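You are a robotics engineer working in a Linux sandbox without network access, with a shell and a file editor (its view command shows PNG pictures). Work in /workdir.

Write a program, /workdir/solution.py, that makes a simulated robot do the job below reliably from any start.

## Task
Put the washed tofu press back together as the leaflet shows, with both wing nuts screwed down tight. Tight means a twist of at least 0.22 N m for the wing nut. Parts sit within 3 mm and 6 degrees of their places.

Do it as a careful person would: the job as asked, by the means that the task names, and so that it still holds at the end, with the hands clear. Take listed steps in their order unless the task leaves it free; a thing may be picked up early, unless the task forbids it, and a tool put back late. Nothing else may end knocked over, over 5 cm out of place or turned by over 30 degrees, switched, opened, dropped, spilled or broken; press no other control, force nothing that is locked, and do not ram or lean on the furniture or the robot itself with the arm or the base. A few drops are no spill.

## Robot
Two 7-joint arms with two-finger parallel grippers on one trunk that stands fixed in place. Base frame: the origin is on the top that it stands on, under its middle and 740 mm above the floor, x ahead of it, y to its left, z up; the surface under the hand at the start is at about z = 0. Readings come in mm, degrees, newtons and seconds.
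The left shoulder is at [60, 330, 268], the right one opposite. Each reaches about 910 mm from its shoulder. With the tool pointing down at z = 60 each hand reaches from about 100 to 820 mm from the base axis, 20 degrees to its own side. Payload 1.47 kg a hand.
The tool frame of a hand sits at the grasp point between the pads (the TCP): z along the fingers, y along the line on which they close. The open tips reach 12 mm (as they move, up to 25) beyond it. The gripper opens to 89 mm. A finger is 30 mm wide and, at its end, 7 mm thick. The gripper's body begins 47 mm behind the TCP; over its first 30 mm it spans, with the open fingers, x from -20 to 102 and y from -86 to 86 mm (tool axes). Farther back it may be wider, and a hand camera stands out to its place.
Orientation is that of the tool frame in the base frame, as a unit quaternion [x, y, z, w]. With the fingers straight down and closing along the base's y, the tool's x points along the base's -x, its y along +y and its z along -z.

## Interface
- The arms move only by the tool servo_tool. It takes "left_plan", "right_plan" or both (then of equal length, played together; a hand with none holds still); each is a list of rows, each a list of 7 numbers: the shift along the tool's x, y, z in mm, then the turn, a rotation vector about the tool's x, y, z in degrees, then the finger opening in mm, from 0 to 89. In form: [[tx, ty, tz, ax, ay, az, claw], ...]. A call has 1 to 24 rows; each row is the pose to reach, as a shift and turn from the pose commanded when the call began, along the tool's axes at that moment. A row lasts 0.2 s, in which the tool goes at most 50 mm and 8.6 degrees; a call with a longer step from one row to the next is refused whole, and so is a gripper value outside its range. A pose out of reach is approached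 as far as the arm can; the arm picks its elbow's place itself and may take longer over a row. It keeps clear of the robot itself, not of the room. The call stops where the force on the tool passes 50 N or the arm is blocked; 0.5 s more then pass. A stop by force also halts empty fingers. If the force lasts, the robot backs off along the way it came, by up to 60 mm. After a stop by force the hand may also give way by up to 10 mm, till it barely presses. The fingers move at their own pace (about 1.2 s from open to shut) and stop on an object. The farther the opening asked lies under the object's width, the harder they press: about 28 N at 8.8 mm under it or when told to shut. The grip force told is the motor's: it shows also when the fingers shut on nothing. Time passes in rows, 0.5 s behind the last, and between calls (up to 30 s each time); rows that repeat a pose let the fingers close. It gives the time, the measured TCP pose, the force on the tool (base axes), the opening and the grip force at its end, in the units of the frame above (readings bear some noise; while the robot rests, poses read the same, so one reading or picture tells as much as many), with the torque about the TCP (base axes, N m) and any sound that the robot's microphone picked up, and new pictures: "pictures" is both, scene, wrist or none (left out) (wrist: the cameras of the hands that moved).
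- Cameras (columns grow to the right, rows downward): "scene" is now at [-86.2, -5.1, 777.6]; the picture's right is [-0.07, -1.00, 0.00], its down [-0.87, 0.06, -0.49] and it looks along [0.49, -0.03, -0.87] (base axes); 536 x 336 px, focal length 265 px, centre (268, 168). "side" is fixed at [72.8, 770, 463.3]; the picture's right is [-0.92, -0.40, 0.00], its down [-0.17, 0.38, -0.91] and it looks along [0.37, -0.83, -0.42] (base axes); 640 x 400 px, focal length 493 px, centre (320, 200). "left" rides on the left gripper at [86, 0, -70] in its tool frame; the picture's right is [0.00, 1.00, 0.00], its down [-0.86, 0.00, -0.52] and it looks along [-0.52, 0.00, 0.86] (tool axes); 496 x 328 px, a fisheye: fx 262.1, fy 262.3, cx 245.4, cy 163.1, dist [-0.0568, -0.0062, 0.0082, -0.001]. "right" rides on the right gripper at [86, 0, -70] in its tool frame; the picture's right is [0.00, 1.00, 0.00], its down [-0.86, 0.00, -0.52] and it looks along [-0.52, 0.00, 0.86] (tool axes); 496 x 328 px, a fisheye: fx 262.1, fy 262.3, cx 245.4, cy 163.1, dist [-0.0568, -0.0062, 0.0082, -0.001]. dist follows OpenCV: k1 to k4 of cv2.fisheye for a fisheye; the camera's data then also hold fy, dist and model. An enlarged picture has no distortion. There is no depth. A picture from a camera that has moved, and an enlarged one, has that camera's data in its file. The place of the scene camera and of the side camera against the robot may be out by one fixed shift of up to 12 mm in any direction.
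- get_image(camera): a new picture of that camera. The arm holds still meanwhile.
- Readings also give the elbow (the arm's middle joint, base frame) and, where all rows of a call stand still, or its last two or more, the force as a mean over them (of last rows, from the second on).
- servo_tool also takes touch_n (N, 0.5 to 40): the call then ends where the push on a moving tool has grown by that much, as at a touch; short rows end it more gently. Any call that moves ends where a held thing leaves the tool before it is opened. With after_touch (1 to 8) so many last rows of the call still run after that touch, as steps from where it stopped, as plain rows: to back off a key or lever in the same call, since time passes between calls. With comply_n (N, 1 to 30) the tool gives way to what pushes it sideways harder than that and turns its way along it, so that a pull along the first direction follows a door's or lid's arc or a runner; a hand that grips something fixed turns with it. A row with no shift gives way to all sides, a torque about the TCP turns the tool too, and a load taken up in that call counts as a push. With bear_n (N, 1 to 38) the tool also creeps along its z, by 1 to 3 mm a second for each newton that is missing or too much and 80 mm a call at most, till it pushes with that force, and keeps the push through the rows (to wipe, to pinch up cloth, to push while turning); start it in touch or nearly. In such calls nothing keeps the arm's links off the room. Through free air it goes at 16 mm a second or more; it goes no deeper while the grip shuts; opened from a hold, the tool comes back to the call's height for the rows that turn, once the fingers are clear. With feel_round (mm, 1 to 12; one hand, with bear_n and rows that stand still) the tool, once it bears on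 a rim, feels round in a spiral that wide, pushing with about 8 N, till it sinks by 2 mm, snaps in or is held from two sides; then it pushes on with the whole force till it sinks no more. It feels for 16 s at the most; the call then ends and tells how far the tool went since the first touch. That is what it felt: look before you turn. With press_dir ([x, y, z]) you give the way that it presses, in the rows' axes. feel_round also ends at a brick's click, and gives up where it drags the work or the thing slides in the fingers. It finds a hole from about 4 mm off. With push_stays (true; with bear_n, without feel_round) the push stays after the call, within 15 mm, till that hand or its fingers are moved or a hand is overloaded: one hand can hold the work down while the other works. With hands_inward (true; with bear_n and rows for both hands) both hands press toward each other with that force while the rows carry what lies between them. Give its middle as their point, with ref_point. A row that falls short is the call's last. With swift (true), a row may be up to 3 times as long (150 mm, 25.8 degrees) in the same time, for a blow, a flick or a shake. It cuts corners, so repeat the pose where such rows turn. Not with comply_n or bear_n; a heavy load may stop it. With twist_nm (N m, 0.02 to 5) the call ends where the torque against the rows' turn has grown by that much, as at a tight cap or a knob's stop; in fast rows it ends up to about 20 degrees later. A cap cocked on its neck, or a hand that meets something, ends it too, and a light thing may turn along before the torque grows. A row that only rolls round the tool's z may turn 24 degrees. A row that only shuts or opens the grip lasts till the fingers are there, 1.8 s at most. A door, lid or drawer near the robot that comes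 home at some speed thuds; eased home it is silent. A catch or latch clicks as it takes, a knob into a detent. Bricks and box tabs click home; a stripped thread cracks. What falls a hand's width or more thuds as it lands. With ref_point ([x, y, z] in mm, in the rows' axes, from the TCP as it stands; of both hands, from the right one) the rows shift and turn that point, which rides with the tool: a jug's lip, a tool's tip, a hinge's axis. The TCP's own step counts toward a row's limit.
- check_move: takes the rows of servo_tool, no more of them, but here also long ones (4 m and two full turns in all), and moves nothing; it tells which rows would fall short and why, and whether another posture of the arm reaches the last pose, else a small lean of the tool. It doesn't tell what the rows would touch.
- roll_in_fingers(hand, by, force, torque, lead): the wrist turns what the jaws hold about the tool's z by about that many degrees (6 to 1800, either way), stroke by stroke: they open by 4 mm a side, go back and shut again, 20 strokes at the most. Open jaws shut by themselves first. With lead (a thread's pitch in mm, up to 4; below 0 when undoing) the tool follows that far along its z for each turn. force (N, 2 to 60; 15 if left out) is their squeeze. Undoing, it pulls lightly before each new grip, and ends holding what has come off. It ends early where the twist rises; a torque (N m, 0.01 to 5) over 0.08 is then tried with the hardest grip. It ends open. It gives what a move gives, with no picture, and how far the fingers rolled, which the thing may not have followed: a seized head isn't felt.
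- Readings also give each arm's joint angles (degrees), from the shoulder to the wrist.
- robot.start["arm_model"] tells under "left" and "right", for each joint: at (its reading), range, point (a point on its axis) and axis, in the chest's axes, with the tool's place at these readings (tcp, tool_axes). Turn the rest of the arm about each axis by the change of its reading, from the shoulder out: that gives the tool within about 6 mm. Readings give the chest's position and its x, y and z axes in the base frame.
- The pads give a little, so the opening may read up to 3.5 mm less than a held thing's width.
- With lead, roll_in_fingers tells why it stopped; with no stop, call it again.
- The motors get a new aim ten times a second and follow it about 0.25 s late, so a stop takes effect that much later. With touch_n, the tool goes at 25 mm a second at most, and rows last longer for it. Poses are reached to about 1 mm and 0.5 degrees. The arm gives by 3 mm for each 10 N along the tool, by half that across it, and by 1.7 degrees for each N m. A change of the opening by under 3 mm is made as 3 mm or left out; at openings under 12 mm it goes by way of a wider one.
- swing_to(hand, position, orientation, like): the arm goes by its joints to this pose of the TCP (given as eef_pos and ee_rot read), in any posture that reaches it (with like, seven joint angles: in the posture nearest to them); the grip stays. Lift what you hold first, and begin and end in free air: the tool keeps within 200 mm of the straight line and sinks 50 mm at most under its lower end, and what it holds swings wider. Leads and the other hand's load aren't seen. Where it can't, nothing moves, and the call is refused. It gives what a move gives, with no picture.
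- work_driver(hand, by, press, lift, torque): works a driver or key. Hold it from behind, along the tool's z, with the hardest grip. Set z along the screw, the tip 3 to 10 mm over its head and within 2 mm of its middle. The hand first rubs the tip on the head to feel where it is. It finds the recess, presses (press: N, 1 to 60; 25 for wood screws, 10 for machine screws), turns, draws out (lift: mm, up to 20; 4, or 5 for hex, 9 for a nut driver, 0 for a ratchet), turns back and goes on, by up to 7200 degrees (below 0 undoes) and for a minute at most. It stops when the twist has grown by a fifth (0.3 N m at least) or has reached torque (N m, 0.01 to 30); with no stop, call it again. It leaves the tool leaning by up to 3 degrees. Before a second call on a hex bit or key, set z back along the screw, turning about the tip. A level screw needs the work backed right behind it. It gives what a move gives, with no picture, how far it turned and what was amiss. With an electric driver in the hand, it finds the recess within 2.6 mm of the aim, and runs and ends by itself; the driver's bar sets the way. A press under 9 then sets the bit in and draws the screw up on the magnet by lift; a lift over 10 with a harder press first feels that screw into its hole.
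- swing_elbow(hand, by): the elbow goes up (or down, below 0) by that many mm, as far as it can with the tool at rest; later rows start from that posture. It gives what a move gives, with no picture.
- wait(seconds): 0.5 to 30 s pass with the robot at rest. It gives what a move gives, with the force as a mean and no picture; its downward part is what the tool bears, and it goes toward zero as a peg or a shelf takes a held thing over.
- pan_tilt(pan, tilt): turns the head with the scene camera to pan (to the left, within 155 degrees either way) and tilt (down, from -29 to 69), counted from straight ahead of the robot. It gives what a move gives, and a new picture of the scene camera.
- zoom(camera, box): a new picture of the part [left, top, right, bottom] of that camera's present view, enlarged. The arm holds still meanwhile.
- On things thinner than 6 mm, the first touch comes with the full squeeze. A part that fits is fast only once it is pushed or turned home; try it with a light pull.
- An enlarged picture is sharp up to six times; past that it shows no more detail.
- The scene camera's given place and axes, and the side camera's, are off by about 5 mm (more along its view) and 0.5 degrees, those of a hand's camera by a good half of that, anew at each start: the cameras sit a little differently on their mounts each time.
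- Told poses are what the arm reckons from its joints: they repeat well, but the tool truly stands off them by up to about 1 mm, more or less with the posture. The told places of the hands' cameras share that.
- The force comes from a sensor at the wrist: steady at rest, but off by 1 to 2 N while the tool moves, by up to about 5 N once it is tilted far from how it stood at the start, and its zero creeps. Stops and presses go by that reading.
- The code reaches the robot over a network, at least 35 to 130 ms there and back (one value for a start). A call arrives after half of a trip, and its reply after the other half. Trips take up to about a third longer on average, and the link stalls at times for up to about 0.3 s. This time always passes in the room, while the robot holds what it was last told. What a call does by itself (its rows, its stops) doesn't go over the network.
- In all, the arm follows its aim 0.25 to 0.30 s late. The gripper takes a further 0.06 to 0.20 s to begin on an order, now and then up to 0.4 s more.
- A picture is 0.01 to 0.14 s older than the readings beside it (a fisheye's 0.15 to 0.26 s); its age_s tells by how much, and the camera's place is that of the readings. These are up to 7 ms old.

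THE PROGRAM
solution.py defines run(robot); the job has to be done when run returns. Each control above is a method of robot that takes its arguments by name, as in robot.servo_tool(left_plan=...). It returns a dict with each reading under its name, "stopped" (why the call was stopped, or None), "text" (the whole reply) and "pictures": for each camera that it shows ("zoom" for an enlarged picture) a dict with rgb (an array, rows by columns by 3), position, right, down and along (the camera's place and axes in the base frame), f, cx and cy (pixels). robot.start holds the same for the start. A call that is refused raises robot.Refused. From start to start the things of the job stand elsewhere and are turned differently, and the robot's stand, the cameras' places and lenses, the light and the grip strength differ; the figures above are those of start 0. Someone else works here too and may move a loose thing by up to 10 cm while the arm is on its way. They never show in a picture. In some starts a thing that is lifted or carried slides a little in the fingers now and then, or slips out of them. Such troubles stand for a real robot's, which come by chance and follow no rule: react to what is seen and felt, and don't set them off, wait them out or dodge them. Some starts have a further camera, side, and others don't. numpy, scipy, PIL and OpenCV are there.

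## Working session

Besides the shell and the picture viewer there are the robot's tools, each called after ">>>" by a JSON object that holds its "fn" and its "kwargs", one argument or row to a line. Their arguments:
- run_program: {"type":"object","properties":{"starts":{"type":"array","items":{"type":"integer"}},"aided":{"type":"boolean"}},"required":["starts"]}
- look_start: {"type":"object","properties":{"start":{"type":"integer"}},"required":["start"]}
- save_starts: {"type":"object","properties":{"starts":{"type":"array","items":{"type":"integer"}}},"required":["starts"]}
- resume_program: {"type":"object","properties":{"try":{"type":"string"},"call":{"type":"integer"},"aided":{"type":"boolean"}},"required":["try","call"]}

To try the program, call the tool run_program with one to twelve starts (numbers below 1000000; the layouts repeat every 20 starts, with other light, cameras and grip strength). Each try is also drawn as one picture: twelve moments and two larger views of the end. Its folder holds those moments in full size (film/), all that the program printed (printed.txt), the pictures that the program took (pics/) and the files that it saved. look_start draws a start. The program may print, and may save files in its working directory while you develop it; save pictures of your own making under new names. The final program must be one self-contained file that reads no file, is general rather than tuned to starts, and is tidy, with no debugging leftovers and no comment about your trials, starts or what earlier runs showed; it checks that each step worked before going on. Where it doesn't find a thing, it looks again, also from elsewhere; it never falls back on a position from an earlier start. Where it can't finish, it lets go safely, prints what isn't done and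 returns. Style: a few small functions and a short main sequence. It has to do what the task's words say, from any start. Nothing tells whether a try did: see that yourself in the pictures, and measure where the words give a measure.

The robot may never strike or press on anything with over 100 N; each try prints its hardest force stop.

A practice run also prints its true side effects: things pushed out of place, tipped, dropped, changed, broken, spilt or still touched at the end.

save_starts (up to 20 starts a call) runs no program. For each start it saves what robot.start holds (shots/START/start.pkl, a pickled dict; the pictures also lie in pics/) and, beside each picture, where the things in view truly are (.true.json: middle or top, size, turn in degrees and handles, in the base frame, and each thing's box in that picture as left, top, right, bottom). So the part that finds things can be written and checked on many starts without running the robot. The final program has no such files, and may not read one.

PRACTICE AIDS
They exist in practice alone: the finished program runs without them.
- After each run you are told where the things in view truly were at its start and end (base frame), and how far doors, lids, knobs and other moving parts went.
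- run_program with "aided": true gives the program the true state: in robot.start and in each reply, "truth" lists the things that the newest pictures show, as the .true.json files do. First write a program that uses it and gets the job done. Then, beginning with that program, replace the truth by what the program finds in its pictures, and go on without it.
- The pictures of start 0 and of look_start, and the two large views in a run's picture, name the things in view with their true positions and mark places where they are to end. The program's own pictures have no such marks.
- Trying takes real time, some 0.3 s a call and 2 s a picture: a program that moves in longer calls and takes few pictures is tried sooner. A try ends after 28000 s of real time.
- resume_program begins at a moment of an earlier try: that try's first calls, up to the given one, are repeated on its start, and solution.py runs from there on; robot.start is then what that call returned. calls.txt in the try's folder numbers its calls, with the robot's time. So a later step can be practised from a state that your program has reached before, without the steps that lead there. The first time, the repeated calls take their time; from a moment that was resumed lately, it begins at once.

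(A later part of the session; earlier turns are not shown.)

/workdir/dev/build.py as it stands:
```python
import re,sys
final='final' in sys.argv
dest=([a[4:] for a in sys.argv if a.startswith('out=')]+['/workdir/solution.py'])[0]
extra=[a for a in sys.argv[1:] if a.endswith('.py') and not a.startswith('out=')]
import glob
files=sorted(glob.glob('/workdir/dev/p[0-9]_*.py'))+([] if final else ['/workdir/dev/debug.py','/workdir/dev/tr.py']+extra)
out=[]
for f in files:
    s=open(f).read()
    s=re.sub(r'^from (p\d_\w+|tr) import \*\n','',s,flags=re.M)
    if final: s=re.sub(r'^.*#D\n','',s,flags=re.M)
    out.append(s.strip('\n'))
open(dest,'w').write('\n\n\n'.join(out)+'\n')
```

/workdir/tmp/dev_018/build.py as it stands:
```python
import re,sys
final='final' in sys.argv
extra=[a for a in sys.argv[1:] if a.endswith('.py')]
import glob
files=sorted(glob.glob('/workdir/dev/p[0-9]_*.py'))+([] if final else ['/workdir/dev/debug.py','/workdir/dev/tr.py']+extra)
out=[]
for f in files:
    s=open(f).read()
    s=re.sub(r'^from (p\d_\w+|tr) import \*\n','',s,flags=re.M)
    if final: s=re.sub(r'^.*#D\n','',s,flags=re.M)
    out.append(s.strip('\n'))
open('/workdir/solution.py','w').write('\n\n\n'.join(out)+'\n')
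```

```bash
            arm.play([[0, 0, 0, 0, 0, 1 if taken[-1] > 0.15 else 2, FORK]] * 3)
            taken.append(arm.reading("wrist_torque")[2] - idle)
            note("  step", taken[-1], turned(), arm.gap, arm.reading("finger_force"))  #D
        note("steps", idle, np.array(taken), turned())  #D''')
a=s.index("def screw"); b=s.index("def survey")
s=s[:a]+'''def screw(cell, nut, torque, down_to=0.0):
    """Screws the nut down its stud until it takes the torque, or until it is down to that height."""
    arm = nut.turned_by
    start = sweep(cell, arm, nut.pose)[1]
    for _ in range(24):
        left = (nut.pose[2, 3] - down_to) / PITCH * 360
        if left < 40:
            return
        if stroke(cell, arm, nut, start, torque, left) >= 0.9 * torque:
            if nut.pose[2, 3] < BAR_TOP + 3:
                return
            raise Trouble("a wing nut binds above the cross bar")
    raise Trouble("a wing nut doesn't get tight")


# ---------------------------------------------------------------- the job

def persist(cell, action, *arguments):
    """Tries the action until it works, clearing up after each failure; gives up when it no longer gets on."""
    failures = collections.Counter()
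    while True:
        try:
            if failures:
                take_stock(cell)
            return action(cell, *arguments)
        except Trouble as trouble:
            note("TROUBLE", trouble)  #D
            print(f"That didn't work: {trouble}.")
            stage = len(cell.seated())
            failures[stage] += 1
            if failures[stage] == 12:
                raise
            if not isinstance(trouble, Moved):
                clear_up(cell)


def clear_up(cell):
    """Lifts the hands out of the work, and puts down what they still hold."""
    for arm in cell.arms:
        try:
            arm.check_hold()
            arm.line(raised(arm.aim, np.clip(OVER_STUDS + 30 - arm.aim[2, 3], 0, 60)), 10)
            if arm.held:
                put_aside(cell, arm)
        except Trouble as trouble:
            note("TROUBLE in clearing up", trouble)  #D
            print(f"While clearing up: {trouble}.")


def take_stock(cell):
    """Finds the parts that have been lost. Long walls that nothing locks yet may have been hit, and are checked anew."""
    lost = [thing for thing in cell.of(*PARTS) if thing.pose is None and thing.sought_at]
    for thing in lost:
        seek(cell, thing)
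    if lost and all(thing.kind is not SHORT_WALL for thing in cell.seated()):
        for wall in cell.of(LONG_WALL):
            wall.seat = wall.step = None


'''+s[b:]
a=s.index("def next_loose"); b=s.index("def withdraw")
s=s[:a]+'''def part_for(cell, step):
    """The thing that has been put on in that step, or else the nearest loose one of its kind."""
    place = (cell.base.pose @ step.seat)[:3, 3]
    things = [thing for thing in cell.of(step.kind) if thing.step is step or thing.step is None]
    for arm in cell.arms:
        arm.refused = arm.refused if cell.attempted is step else []
    return min(things, key=lambda thing: (thing.step is None, not cell.holder(thing),
                                          np.inf if thing.pose is None else norm(thing.middle - place)))


def build(cell):
    """Does those of the leaflet's steps that are still open."""
    for step in STEPS:
        thing = part_for(cell, step)
        if thing.step is None:
            assemble(cell, thing, step)
            cell.forget_refusals()
            save(cell, step.kind.name)  #D


def fasten(cell):
    """Runs the first nut down to the bar and the second till it is snug, then tightens them in turn."""
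    for step, down_to in zip(NUT_STEPS, (BAR_TOP + 0.2, 0)):
        nut = part_for(cell, step)
        if nut.step is None:
            start_nut(cell, nut, step)
            cell.forget_refusals()
        screw(cell, nut, SNUG, down_to)
        save(cell, "nut")  #D
    for torque, step in itertools.product((0.6 * TIGHT, TIGHT, TIGHT), NUT_STEPS):
        screw(cell, part_for(cell, step), torque)


'''+s[b:]
s=rep(s,'''    for arm in cell.arms:
        arm.refused = arm.refused if cell.attempted is step else []
''','')
s=rep(s,'''        for step in STEPS:
            persist(cell, assemble, next_loose(cell, step.kind, cell.base.pose @ step.seat), step)
            save(cell, step.kind.name)  #D
        fasten(cell)
''','''        persist(cell, build)
        persist(cell, fasten)
''')
open('/workdir/dev/p9_nuts.py','w').write(s)
s=open('/workdir/dev/p6_cell.py').read()
s=rep(s,'''    def other(self, arm):''','''    def forget_refusals(self):
        for arm in self.arms:
            arm.refused.clear()

    def other(self, arm):''')
open('/workdir/dev/p6_cell.py','w').write(s)
s=open('/workdir/dev/p5_arm.py').read()
s=rep(s,'''        if not self.line(goal, step):
            raise''','''        arrived = self.line(goal, step)
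        self.check_hold()
        if not arrived:
            raise''')
s=rep(s,'''        heard(self)  #D
        if self.reply["stopped"]:
''','''        heard(self)  #D
        self.check_hold()
        if self.reply["stopped"]:
''')
open('/workdir/dev/p5_arm.py','w').write(s)
s=open('/workdir/dev/p6_cell.py').read()
s=rep(s,'''        arm.go(goal, 40)
        arm.check_hold()
''','''        arm.go(goal, 40)
''')
open('/workdir/dev/p6_cell.py','w').write(s)
E
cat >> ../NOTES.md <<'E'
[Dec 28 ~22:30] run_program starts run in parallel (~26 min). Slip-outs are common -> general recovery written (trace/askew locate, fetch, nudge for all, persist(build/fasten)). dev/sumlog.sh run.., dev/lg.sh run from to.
E
```

```text
(no output)
```

```bash
cd /workdir/dev; ls -la; wc -l p*.py; cat runmock.sh; cat mock.py
```

```text
total 288
drwxr-xr-x 2 agent agent  4096 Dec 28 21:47 .
drwxr-xr-x 8 agent agent  4096 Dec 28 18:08 ..
-rw-r--r-- 1 agent agent   578 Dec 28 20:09 build.py
-rw-r--r-- 1 agent agent   621 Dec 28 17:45 dbg.py
-rw-r--r-- 1 agent agent  1684 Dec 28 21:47 debug.py
-rw-r--r-- 1 agent agent   198 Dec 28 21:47 lg.sh
-rw-r--r-- 1 agent agent  2335 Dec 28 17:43 meas.py
-rw-r--r-- 1 agent agent  5675 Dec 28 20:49 mock.py
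-rw-r--r-- 1 agent agent   632 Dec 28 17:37 mont.py
-rw-r--r-- 1 agent agent  7501 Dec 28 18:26 old_task.py
-rw-r--r-- 1 agent agent  6492 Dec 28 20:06 p1_geom.py
-rw-r--r-- 1 agent agent  8651 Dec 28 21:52 p2_shapes.py
-rw-r--r-- 1 agent agent  7818 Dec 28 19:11 p3_fit.py
-rw-r--r-- 1 agent agent  9595 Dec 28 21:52 p4_detect.py
-rw-r--r-- 1 agent agent 12367 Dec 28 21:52 p5_arm.py
-rw-r--r-- 1 agent agent 15453 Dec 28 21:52 p6_cell.py
-rw-r--r-- 1 agent agent 11599 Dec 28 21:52 p7_look.py
-rw-r--r-- 1 agent agent 19877 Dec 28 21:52 p8_parts.py
-rw-r--r-- 1 agent agent 13051 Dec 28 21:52 p9_nuts.py
-rw-r--r-- 1 agent agent  2804 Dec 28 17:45 parm.py
-rw-r--r-- 1 agent agent   291 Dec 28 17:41 pk.py
-rw-r--r-- 1 agent agent   599 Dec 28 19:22 res.py
-rw-r--r-- 1 agent agent   277 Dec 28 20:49 runmock.sh
-rw-r--r-- 1 agent agent   207 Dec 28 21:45 sumlog.sh
-rw-r--r-- 1 agent agent  1296 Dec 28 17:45 t1.py
-rw-r--r-- 1 agent agent  1138 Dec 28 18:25 t10.py
-rw-r--r-- 1 agent agent   953 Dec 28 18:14 t11.py
-rw-r--r-- 1 agent agent  1206 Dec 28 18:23 t12.py
-rw-r--r-- 1 agent agent  2498 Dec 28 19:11 t13.py
-rw-r--r-- 1 agent agent  1777 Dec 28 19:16 t14.py
-rw-r--r-- 1 agent agent  1144 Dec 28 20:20 t15.py
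-rw-r--r-- 1 agent agent   601 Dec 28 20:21 t16.py
-rw-r--r-- 1 agent agent  1278 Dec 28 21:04 t17.py
-rw-r--r-- 1 agent agent   509 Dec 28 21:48 t18.py
-rw-r--r-- 1 agent agent  3692 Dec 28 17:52 t2.py
-rw-r--r-- 1 agent agent   384 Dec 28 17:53 t3.py
-rw-r--r-- 1 agent agent   885 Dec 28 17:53 t4.py
-rw-r--r-- 1 agent agent   948 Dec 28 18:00 t5.py
-rw-r--r-- 1 agent agent   327 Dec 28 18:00 t6.py
-rw-r--r-- 1 agent agent  1916 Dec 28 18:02 t7.py
-rw-r--r-- 1 agent agent   357 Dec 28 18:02 t8.py
-rw-r--r-- 1 agent agent   751 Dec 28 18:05 t9.py
-rw-r--r-- 1 agent agent   666 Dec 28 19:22 tr.py
-rw-r--r-- 1 agent agent  3347 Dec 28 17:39 x0.py
-rw-r--r-- 1 agent agent   956 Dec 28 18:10 x1.py
-rw-r--r-- 1 agent agent  3871 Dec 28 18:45 x2.py
-rw-r--r-- 1 agent agent  1962 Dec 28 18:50 x3.py
-rw-r--r-- 1 agent agent  1377 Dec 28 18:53 x4.py
-rw-r--r-- 1 agent agent   680 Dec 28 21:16 x5.py
   181 p1_geom.py
   190 p2_shapes.py
   141 p3_fit.py
   166 p4_detect.py
   248 p5_arm.py
   295 p6_cell.py
   230 p7_look.py
   397 p8_parts.py
   283 p9_nuts.py
    52 parm.py
     8 pk.py
  2191 total
export OMP_NUM_THREADS=1 OPENBLAS_NUM_THREADS=1
cd /workdir/dev; rm -f /workdir/tmp/mk_*.txt /workdir/tmp/mock_sol*.py
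echo "$@" | tr ' ' '\n' | xargs -P2 -I{} sh -c 'python3 ${MOCK:-mock.py} {} > /workdir/tmp/mk_{}.txt 2>&1'
for n in "$@"; do cat /workdir/tmp/mk_$n.txt; done
"""Kinematic stand-in for the robot, perception replaced by the truth: tests the planning only."""
import pickle,sys,json,time,types,subprocess,os,traceback
subprocess.run(['python3','/workdir/dev/build.py','out=/workdir/tmp/mock_sol%d.py'%os.getpid()+''])
os.makedirs('/workdir/tmp/mock',exist_ok=True); os.chdir('/workdir/tmp/mock')
exec(open('/workdir/tmp/mock_sol%d.py'%os.getpid()).read())
VERB='v' in sys.argv
_print=print
def print(*a,**k):
    if not str(a[0]).startswith(('That didn','The press is','While')): _print(*a,**k)
LOG=[]
def note(*a):
    LOG.append(' '.join(map(_fmt,a)))
    if VERB: print(LOG[-1][:200])
def save(*a): pass
class Mock:
    class Refused(Exception): pass
    def __init__(s,n):
        s.start=pickle.load(open('/workdir/shots/%d/start.pkl'%n,'rb'))
        s.r={k:v for k,v in s.start.items()}
        s.calls=0; s.chains={}; s.pose={}; s.cell=None; s.worst=99
    def setup(s,cell):
        s.cell=cell
        for a in cell.arms:
            s.chains[a.name]=a.chain; s.set(a.name,a.pose,a.angles)
    def set(s,h,pose,angles):
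        s.pose[h]=pose; s.r[h+'_eef_pos']=pose[:3,3].tolist(); s.r[h+'_ee_rot']=Rotation.from_matrix(pose[:3,:3]).as_quat().tolist(); s.r[h+'_joint angles']=list(angles)
    def reply(s,stopped=None):
        s.calls+=1; return dict(s.r,stopped=stopped,text='')
    def track(s,h,rows):
        q=np.array(s.r[h+'_joint angles']); out=[]
        for row in rows:
            g=s.pose[h]@twist(row[:6]); a,ok=s.chains[h].solve(g[None],q[None])
            if not ok[0]: return out,False
            q=a[0]; out.append((g,q,row[6]))
        return out,True
    def servo_tool(s,left_plan=None,right_plan=None,**o):
        h='left' if left_plan else 'right'; rows=left_plan or right_plan
        assert 1<=len(rows)<=24
        d=np.diff(np.vstack([np.zeros(7),rows]),axis=0)
        assert (norm(d[:,:3],axis=1)<=50).all() and ((norm(d[:,3:6],axis=1)<=8.6)|(norm(d[:,3:5],axis=1)<1e-6)&(abs(d[:,5])<=24)).all(),d
        assert all(0<=r[6]<=89 for r in rows)
        arm=[a for a in s.cell.arms if a.name==h][0]
        out,ok=s.track(h,rows[::max(1,len(rows)//3)][:-1]+rows[-1:]) if len(rows)>1 else s.track(h,rows)
        if out: s.set(h,*out[-1][:2]); s.r[h+'_finger_gap']=max(out[-1][2],arm.width if arm.held else 0)
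        if not ok: note('MOCK short',h,np.array(s.r[h+'_joint angles']),[f.name for f in traceback.extract_stack()[-6:-2]])
        return s.reply(None)
    def check_move(s,left_plan=None,right_plan=None):
        h='left' if left_plan else 'right'; rows=left_plan or right_plan
        return dict(text='ok' if s.track(h,rows[::3]+rows[-1:])[1] else 'fall short')
    def swing_to(s,hand,position,orientation,like):
        g=shift(*position); g[:3,:3]=Rotation.from_quat(orientation).as_matrix(); s.set(hand,g,like); return s.reply()
    def wait(s,seconds): return s.reply()
def look(self,points,settle=True):
    if self.held: self.held.pose=self.load_pose
    return types.SimpleNamespace(tool=self.pose)
Arm.look=look
TRUE={}
def survey(cell):
    cell.robot.setup(cell)
    T=from_truth(json.load(open('/workdir/shots/%d/pics/000_scene.true.json'%N))['things'])
    for f in ('left','right','side'):
        p='/workdir/shots/%d/pics/000_%s.true.json'%(N,f)
        if os.path.exists(p):
            T+=[t for t in from_truth(json.load(open(p))['things']) if all(gap_between(t.pose,u.pose)[0]>1 for u in T)]
    for t in T:
        next(u for u in cell.things if u.kind is t.kind and u.pose is None).pose=t.pose
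    miss=[u.kind.name for u in cell.things if u.pose is None]
    if miss: note('MISSING',miss)
    for u in cell.things:
        if u.pose is None and u.kind is NUT: u.pose=upright(250,-170,9,30)@turn('x',90)@shift(z=-11)
    for arm in cell.arms: cell.park(arm)
    for arm in cell.arms:
        n=sum(face(cell,arm,cell.base.pose[:3,3],310,sl) for sl in (((-110, 0), (-90, 10), (-130, 20)), ((0, 20), (30, 30), (-30, 30)),((110, 0), (90, 10), (130, 20)), ((0, -15), (40, -15), (-40, -15), (0, 0))))
        if n<4: note('CAL',arm.name,n)
    for spot in np.array(LOOKOUTS[1::-1]):
        if face_anyhow(cell,np.array([*spot,0.]),440) is None: note('NOLOOK',spot)
    if HOOK: HOOK(cell)
HOOK=None
def refind(cell,arm,thing): pass
def seek(cell,thing): thing.pose=thing.sought_at[-1]
def measure_hold(cell,arm,view): arm.held.pose=arm.load_pose
def measure_base(cell,arm,view): return True
def sits(cell,arm,thing,seat):
    arm.fingers(OPEN); arm.go(raised(arm.aim,45)); return True
def grip(arm,thing,grasp):
    arm.held,arm.hold,arm.width=thing,inv(arm.pose)@thing.pose,grasp.width; arm.fingers(grasp.width-10); return True
def measure_nut(cell,arm,nut): nut.seat=inv(cell.base.pose)@nut.pose
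_stroke=stroke
def stroke(cell,arm,nut,start,torque,most):
    _stroke(cell,arm,nut,start,torque,most); nut.pose=raised(nut.pose,max(-3.5,BAR_TOP-nut.pose[2,3]))
    return 1 if nut.pose[2,3]<BAR_TOP+.1 else 0
_lay=lay_down
def lay_down(cell,arm,target):
    t=arm.held; _lay(cell,arm,target); t.pose=target
    note('laid',t.kind.name,target[:3,3],tilt_of(target))
if __name__=='__main__':
  for N in [int(a) for a in sys.argv[1:] if a.isdigit()]:
    t0=time.process_time(); LOG.clear(); m=Mock(N); run(m)
    plans=[l.split() for l in LOG if l.startswith('plan')]
    pl=[re.match(r'plan (.*) (left|right) ([\d.]+)',l).groups() for l in LOG if l.startswith('plan')]
    print(N,'cpu %d calls %d'%(time.process_time()-t0,m.calls),' '.join('%s:%s%d'%(n[:2]+n[-1],h[0],float(c)) for n,h,c in pl[1::2]),flush=True)
    for l in list(dict.fromkeys(LOG)):
        if l.split()[0] in ('TROUBLE','MOCK','CAL','NOLOOK','MISSING','refused','nudge'): print('    ',l[:150])
```

```bash
cd /workdir/dev; cat p0*.py p1*.py p2*.py
```

```text
import collections
import functools
import itertools

import cv2
import numpy as np
from scipy.optimize import least_squares
from scipy.spatial import ConvexHull
from scipy.spatial.transform import Rotation

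# ---------------------------------------------------------------- poses (4 x 4 matrices, mm and degrees)

inv = np.linalg.inv
norm = np.linalg.norm


def shift(x=0.0, y=0.0, z=0.0):
    pose = np.eye(4)
    pose[:3, 3] = x, y, z
    return pose


def twist(six):
    """The pose for a shift and a rotation vector."""
    pose = shift(*six[:3])
    pose[:3, :3] = cv2.Rodrigues(np.radians(np.array(six[3:], float)))[0]
    return pose


def untwist(pose):
    return np.r_[pose[:3, 3], Rotation.from_matrix(pose[:3, :3]).as_rotvec(degrees=True)]


def turn(axis, degrees):
    return twist([0, 0, 0] + [degrees * (axis == name) for name in "xyz"])


def upright(x, y, z, yaw):
    return shift(x, y, z) @ turn("z", yaw)


def raised(pose, height):
    return shift(z=height) @ pose


def apply(pose, points):
    return np.asarray(points, float) @ pose[:3, :3].T + pose[:3, 3]


def yaw_of(pose):
    return np.degrees(np.arctan2(pose[1, 0], pose[0, 0]))


def tilt_of(pose):
    return np.degrees(np.arccos(np.clip(pose[2, 2], -1, 1)))


def gap_between(a, b):
    """Distance and angle between two poses."""
    six = untwist(inv(a) @ b)
    return norm(six[:3]), norm(six[3:])


def unit(vectors):
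    return vectors / np.maximum(norm(vectors, axis=-1, keepdims=True), 1e-9)


# ---------------------------------------------------------------- shapes

def circle(centre, radius, count=24, plane=(0, 1)):
    angles = np.arange(count) * 2 * np.pi / count
    points = np.tile(np.array(centre, float), (count, 1))
    points[:, plane[0]] += radius * np.cos(angles)
    points[:, plane[1]] += radius * np.sin(angles)
    return points


def rectangle(x, y, z, half_x, half_y):
    return [(x + a * half_x, y + b * half_y, z) for a, b in ((-1, -1), (1, -1), (1, 1), (-1, 1))]


def box_corners(xs, ys, zs):
    return np.array(list(itertools.product(xs, ys, zs)), float)


class Shape:
    """A thing's visible edges, sampled as points with directions, and its convex solids."""

    def __init__(self, spacing=2.0):
        self.spacing = spacing
        self.points, self.ways, self.rods, self.solids = np.zeros((0, 3)), np.zeros((0, 3)), [], []
        self.hulls = []

    def edge(self, a, b):
        a, b = np.array(a, float), np.array(b, float)
        count = max(1, int(round(norm(b - a) / self.spacing)))
        steps = (np.arange(count)[:, None] + 0.5) / count
        self.points = np.vstack([self.points, a + steps * (b - a)])
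        self.ways = np.vstack([self.ways, np.tile(unit(b - a), (count, 1))])

    def loop(self, corners):
        for a, b in zip(corners, np.roll(corners, -1, 0)):
            self.edge(a, b)

    def solid(self, corners):
        self.hulls.append(ConvexHull(np.array(corners, float)))
        self.solids.append(np.unique(self.hulls[-1].equations.round(5), axis=0))

    def include(self, shape, pose):
        self.points = np.vstack([self.points, apply(pose, shape.points)])
        self.ways = np.vstack([self.ways, shape.ways @ pose[:3, :3].T])
        for hull in shape.hulls:
            self.solid(apply(pose, hull.points))

    def corners(self):
        return np.vstack([hull.points for hull in self.hulls])

    def middle(self):
        return (self.corners.min(0) + self.corners.max(0)) / 2

    def extent(self):
        return np.ptp(self.corners, axis=0) / 2

    def skin(self):
        """Points all over the surface, the closer together the nearer they are to the origin."""
        points = []
        for hull in self.hulls:
            for triangle in hull.points[hull.simplices]:
                count = int(norm(triangle - np.roll(triangle, 1, 0), axis=1).max() / 4) + 1
                a, b = np.nonzero(np.add.outer(np.arange(count + 1), np.arange(count + 1)) <= count)
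                points.append(np.stack([a, b, count - a - b], 1) / count @ triangle)
        points = np.vstack(points)
        cell = 4.0 * 2 ** np.digitize(norm(points, axis=1), (60, 130))[:, None]
        kept = np.unique(np.c_[points // cell, cell], axis=0, return_index=True)[1]
        return np.vstack([self.corners, points[kept]])

    def block(self, half_x, half_y, low, high):
        foot, top = rectangle(0, 0, low, half_x, half_y), rectangle(0, 0, high, half_x, half_y)
        self.loop(foot)
        self.loop(top)
        for a, b in zip(foot, top):
            self.edge(a, b)
        self.solid(foot + top)

    def rod(self, x, radius, low, high):
        """An upright cylinder, whose outline depends on the view."""
        self.rods.append((x, radius, low, high))
        self.solid(np.vstack([circle((x, 0, z), radius, 12) for z in (low, high)]))

    def edges_from(self, eye):
        points, ways = [self.points], [self.ways]
        for x, radius, low, high in self.rods:
            to_eye = eye[:2] - (x, 0)
            spread = np.arccos(min(1.0, radius / max(norm(to_eye), 1e-6)))
            heights = np.arange(low + self.spacing / 2, high, self.spacing)
            for angle in np.arctan2(to_eye[1], to_eye[0]) + np.array([-spread, spread]):
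                line = np.tile([x + radius * np.cos(angle), radius * np.sin(angle), 0], (len(heights), 1))
                line[:, 2] = heights
                points.append(line)
                ways.append(np.tile([0, 0, 1.0], (len(heights), 1)))
        return np.vstack(points), np.vstack(ways)

    def hides(self, eye, points, margin):
        """Which points lie behind a solid, grown by the margin, as seen from the eye."""
        hidden = np.zeros(len(points), bool)
        for planes in self.solids:
            start = planes[:, :3] @ eye + planes[:, 3] - margin
            rate = (points - eye) @ planes[:, :3].T
            cross = -start / np.where(np.abs(rate) < 1e-9, 1e-9, rate)
            enter = np.where(rate <= -1e-9, cross, 0).max(1)
            leave = np.where(rate > -1e-9, cross, 1).min(1)
            hidden |= np.maximum(enter, 0) < np.minimum(leave, 1)
        return hidden

    def distance(self, points):
        """A lower bound of each point's distance from the shape; below zero inside it."""
        return np.min([(planes[:, :3] @ points.T + planes[:, 3:]).max(0) for planes in self.solids], axis=0)
from p1_geom import *
# ---------------------------------------------------------------- the press, its surroundings and the hand
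# Each part has its origin in the middle of its underside and its length along x.

PLATE_TOP, STUD_X, STUD_TOP, BAR_TOP = 23.7, 104.0, 136.0, 118.0
HUB_RADIUS, HUB_HEIGHT = 9.0, 11.3
WING = [(9, 3.2), (15.9, 6.2), (21.3, 15.4), (20.4, 21.0), (15.3, 22.1), (7.65, 12.8)]
SIDES = (-1, 1)


class Kind(Shape):
    """A shape with a name, the poses in which it looks the same, the ways it can lie, and faces to take it by."""

    def __init__(self, name, spacing=2.0):
        super().__init__(spacing)
        self.name, self.twins, self.pinches = name, [np.eye(4), turn("z", 180)], []
        self.rests = [np.eye(4)]

    def grounded(self, attitude):
        """The pose in that attitude with the middle over the origin and the lowest corner at its level."""
        x, y, _ = apply(attitude, self.middle)
        return shift(-x, -y, -apply(attitude, self.corners)[:, 2].min()) @ attitude

    def settled(self, pose):
        """The pose tipped into the nearest of the ways in which the thing can lie."""
        up = max((pose[:3, :3] @ (rest @ twin)[2, :3] for rest in self.rests for twin in self.twins), key=lambda way: way[2])
        righting = unit(np.cross(up, (0, 0, 1))) * np.degrees(np.arccos(min(1, up[2])))
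        return (shift(*apply(pose, self.middle)[:2], apply(pose, self.corners)[:, 2].min())
                @ self.grounded(twist([0, 0, 0, *righting]) @ pose))

    def twofold(self, attitude):
        """Whether the thing looks the same after half a turn on the table."""
        return any((attitude @ twin @ inv(attitude))[2, 2] > 0.99 for twin in self.twins[1:])

    def leanings(self):
        """Ways in which it can lie against other things."""
        tilts = [("x", 22), ("x", 45), ("x", 68), ("y", 18), ("y", 38)]
        return [self.grounded(turn(axis, side * angle) @ rest) for rest in self.rests for axis, angle in tilts
                for side in ((1,) if self.twofold(rest) else SIDES) if angle < 60 or len(self.rests) == 1]

    def allow_rest(self, attitude):
        self.rests.append(self.grounded(attitude))

    def allow_flip(self, height):
        self.twins += [twin @ shift(z=height) @ turn("x", 180) for twin in self.twins]

    def pinch(self, frame, width, half_x, half_z):
        """Two faces that lie the width apart along the frame's y."""
        self.pinches.append((frame, width, half_x, half_z))


def make_base():
    base = Kind("base")
    base.block(124.7, 64.8, 0, PLATE_TOP)
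    for side in SIDES:
        base.loop(rectangle(0, side * 37, PLATE_TOP, 95.7, 6.65))
        base.rod(side * STUD_X, 4, PLATE_TOP + 8, STUD_TOP - 1)
        base.loop(circle((side * STUD_X, 0, STUD_TOP), 3.2, 12))
        base.solid(np.vstack([circle((side * STUD_X, 0, z), 8, 6) for z in (PLATE_TOP, PLATE_TOP + 6)]))
        base.rod(side * 50, 4.1, PLATE_TOP + 1, PLATE_TOP + 8)
        base.loop(circle((side * 50, 0, PLATE_TOP + 7.7), 4.1, 12))
    return base


def make_floor():
    floor = Kind("slotted floor")
    floor.block(69, 29, 0, 12)
    for z in (0, 12):
        for side in SIDES:
            floor.loop(circle((side * 50, 0, z), 4.6, 16))
        for x in range(-30, 31, 15):
            floor.loop(rectangle(x, 0, z, 1.4, 20.8))
    floor.allow_flip(12)
    floor.pinch(shift(z=6), 58, 69, 6)
    return floor


def make_wall(name, half, height, notch, holes, notches_up):
    """notch is its inner side, its outer side and its depth; the mouth is bevelled."""
    wall = Kind(name)
    inner, outer, depth = notch
    mouth, root, back, bevel = (height, height - depth, 0, height - 2) if notches_up else (0, depth, height, 2)
    outline = [(inner - 2, mouth), (inner, bevel), (inner, root), (outer, root), (outer, bevel), (outer + 2, mouth),
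               (half, mouth), (half, back)]
    outline += [(-x, z) for x, z in outline[::-1]]
    for y in (-6, 6):
        wall.loop([(x, y, z) for x, z in outline])
        for (x, z), side in itertools.product(holes, SIDES):
            wall.loop(circle((side * x, y, z), 1.95, 8, (0, 2)))
    for x, z in outline:
        wall.edge((x, -6, z), (x, 6, z))
    ear = [(outer, back)] + outline[4:8]
    for piece in ([(x, z) for x in (-half, half) for z in (back, root)], ear, [(-x, z) for x, z in ear],
                  [(side * x, z) for side in SIDES for x, z in [(inner, back)] + outline[:2]]):
        wall.solid([(x, y, z) for x, z in piece for y in (-6, 6)])
    wall.allow_rest(turn("x", 90))
    wall.pinch(shift(z=height / 2), 12, inner - 2 if notches_up else half, height / 2)
    wall.pinch(shift(z=height / 2) @ turn("x", 90), height, inner - 2 if notches_up else half, 6)
    return wall


def make_lid():
    lid = Kind("lid")
    lid.block(69, 30, 0, 12)
    lid.block(39.5, 9.8, 12, 66)
    lid.allow_rest(turn("x", 110.5))
    lid.pinch(shift(z=39), 20, 38, 27)
    lid.pinch(shift(z=39) @ turn("z", 90), 79, 10, 27)
    return lid


def make_bar():
    bar = Kind("cross bar")
    bar.block(122, 14, 0, 16)
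    for side, z in itertools.product(SIDES, (0, 16)):
        bar.loop(circle((side * STUD_X, 0, z), 5, 16))
    bar.allow_flip(16)
    bar.allow_rest(turn("x", 90))
    bar.pinch(shift(z=8), 28, 122, 8)
    bar.pinch(shift(z=8) @ turn("x", 90), 16, 122, 14)
    return bar


def make_nut():
    nut = Kind("wing nut", 0.8)
    nut.rod(0, HUB_RADIUS, 0, HUB_HEIGHT)
    for z in (0, HUB_HEIGHT):
        nut.loop(circle((0, 0, z), HUB_RADIUS, 48))
        nut.loop(circle((0, 0, z), 4.4, 32))
    for side in SIDES:
        faces = [[(side * x, y, z) for x, z in WING] for y in (-1.4, 1.4)]
        for face in faces:
            for a, b in zip(face, face[1:]):
                nut.edge(a, b)
        nut.solid(faces[0] + faces[1])
    for tilt, roll in ((90, -18), (90, 18), (126, 0)):
        nut.allow_rest(turn("x", tilt) @ turn("z", roll))
    return nut


def make_board(name, studs):
    """A drying board with its cleats, rails and pins, each given as x, y, half length and half width."""
    board = Kind(name, 4.0)
    board.block(135, 142.5, 0, 8)
    for x, y, half_x, half_y in studs:
        board.loop(rectangle(x, y, 17, half_x, half_y))
        board.solid(box_corners((x - half_x, x + half_x), (y - half_y, y + half_y), (8, 18)))
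    board.twins = [np.eye(4)]
    return board


def make_leaflet():
    """The leaflet leans back from its lower edge, which runs along y."""
    leaflet = Kind("leaflet", 6.0)
    face = [(0, -210, 2), (0, 210, 2), (153, 210, 267), (153, -210, 267)]
    leaflet.loop(face)
    leaflet.solid(face + rectangle(96, 0, 0, 97, 210))
    leaflet.twins = [np.eye(4)]
    return leaflet


BASE, FLOOR, LID, BAR, NUT, LEAFLET = make_base(), make_floor(), make_lid(), make_bar(), make_nut(), make_leaflet()
LONG_WALL = make_wall("long wall", 95, 60, (69.7, 82.3, 30), [(x, z) for x in (15, 45) for z in (24, 42)], True)
SHORT_WALL = make_wall("short wall", 56, 55, (30.65, 43.4, 25.9), [(14, 19.3), (14, 37.4)], False)
FIRST_BOARD = make_board("first board", [(x, y + d, 6, 3) for x in (-60, 60) for y in (15, 95) for d in (-9.5, 9.5)]
                         + [(-85, -85, 4, 20), (5, -85, 4, 20), (90, -85, 3, 3)])
SECOND_BOARD = make_board("second board", [(x + d, y, 3, 6) for x in (-95, -30) for y in (-83, -47) for d in (-9.5, 9.5)]
                          + [(-70, 112, 4, 14), (70, 112, 4, 14), (70, -70, 3, 3)])
BOARDS, PARTS = (FIRST_BOARD, SECOND_BOARD), (FLOOR, LONG_WALL, SHORT_WALL, LID, BAR, NUT)


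def finger_reach(opening):
    """How far the finger tips stand beyond the TCP."""
    return np.sqrt(55 ** 2 - (opening / 2 - 9.035) ** 2) - 30.04


@functools.lru_cache(None)
def hand_shape(opening, whole=True):
    """The gripper in its tool frame; without the whole, only what its own camera can see."""
    hand, half, tip = Shape(), opening / 2, finger_reach(opening)
    for side in SIDES:
        for levels in (((0, 7), (12, 7)), ((12, 9), (22, 13), (38, 13)), ((38, 20), (70, 42), (95, 44))):
            hand.solid(np.vstack([box_corners((-15, 15), (side * half, side * (half + thick)), [tip - back])
                                  for back, thick in levels]))
    hand.solid(rectangle(0, 0, -47, 24, 50) + rectangle(0, 0, -85, 36, 55) + rectangle(0, 0, -150, 41, 51))
    if whole:
        hand.solid(box_corners((-61, -30), (-20, 20), (-128, -77)))
        hand.solid(np.vstack([box_corners((70, 113), (-17, 17), (-105, -62)), box_corners([35], (-17, 17), (-150, -115))]))
        hand.solid(np.vstack([circle((0, 0, z), radius, 12) for z, radius in ((-150, 45), (-170, 60), (-260, 50))]))
    return handcat: 'p0*.py': No such file or directory
```

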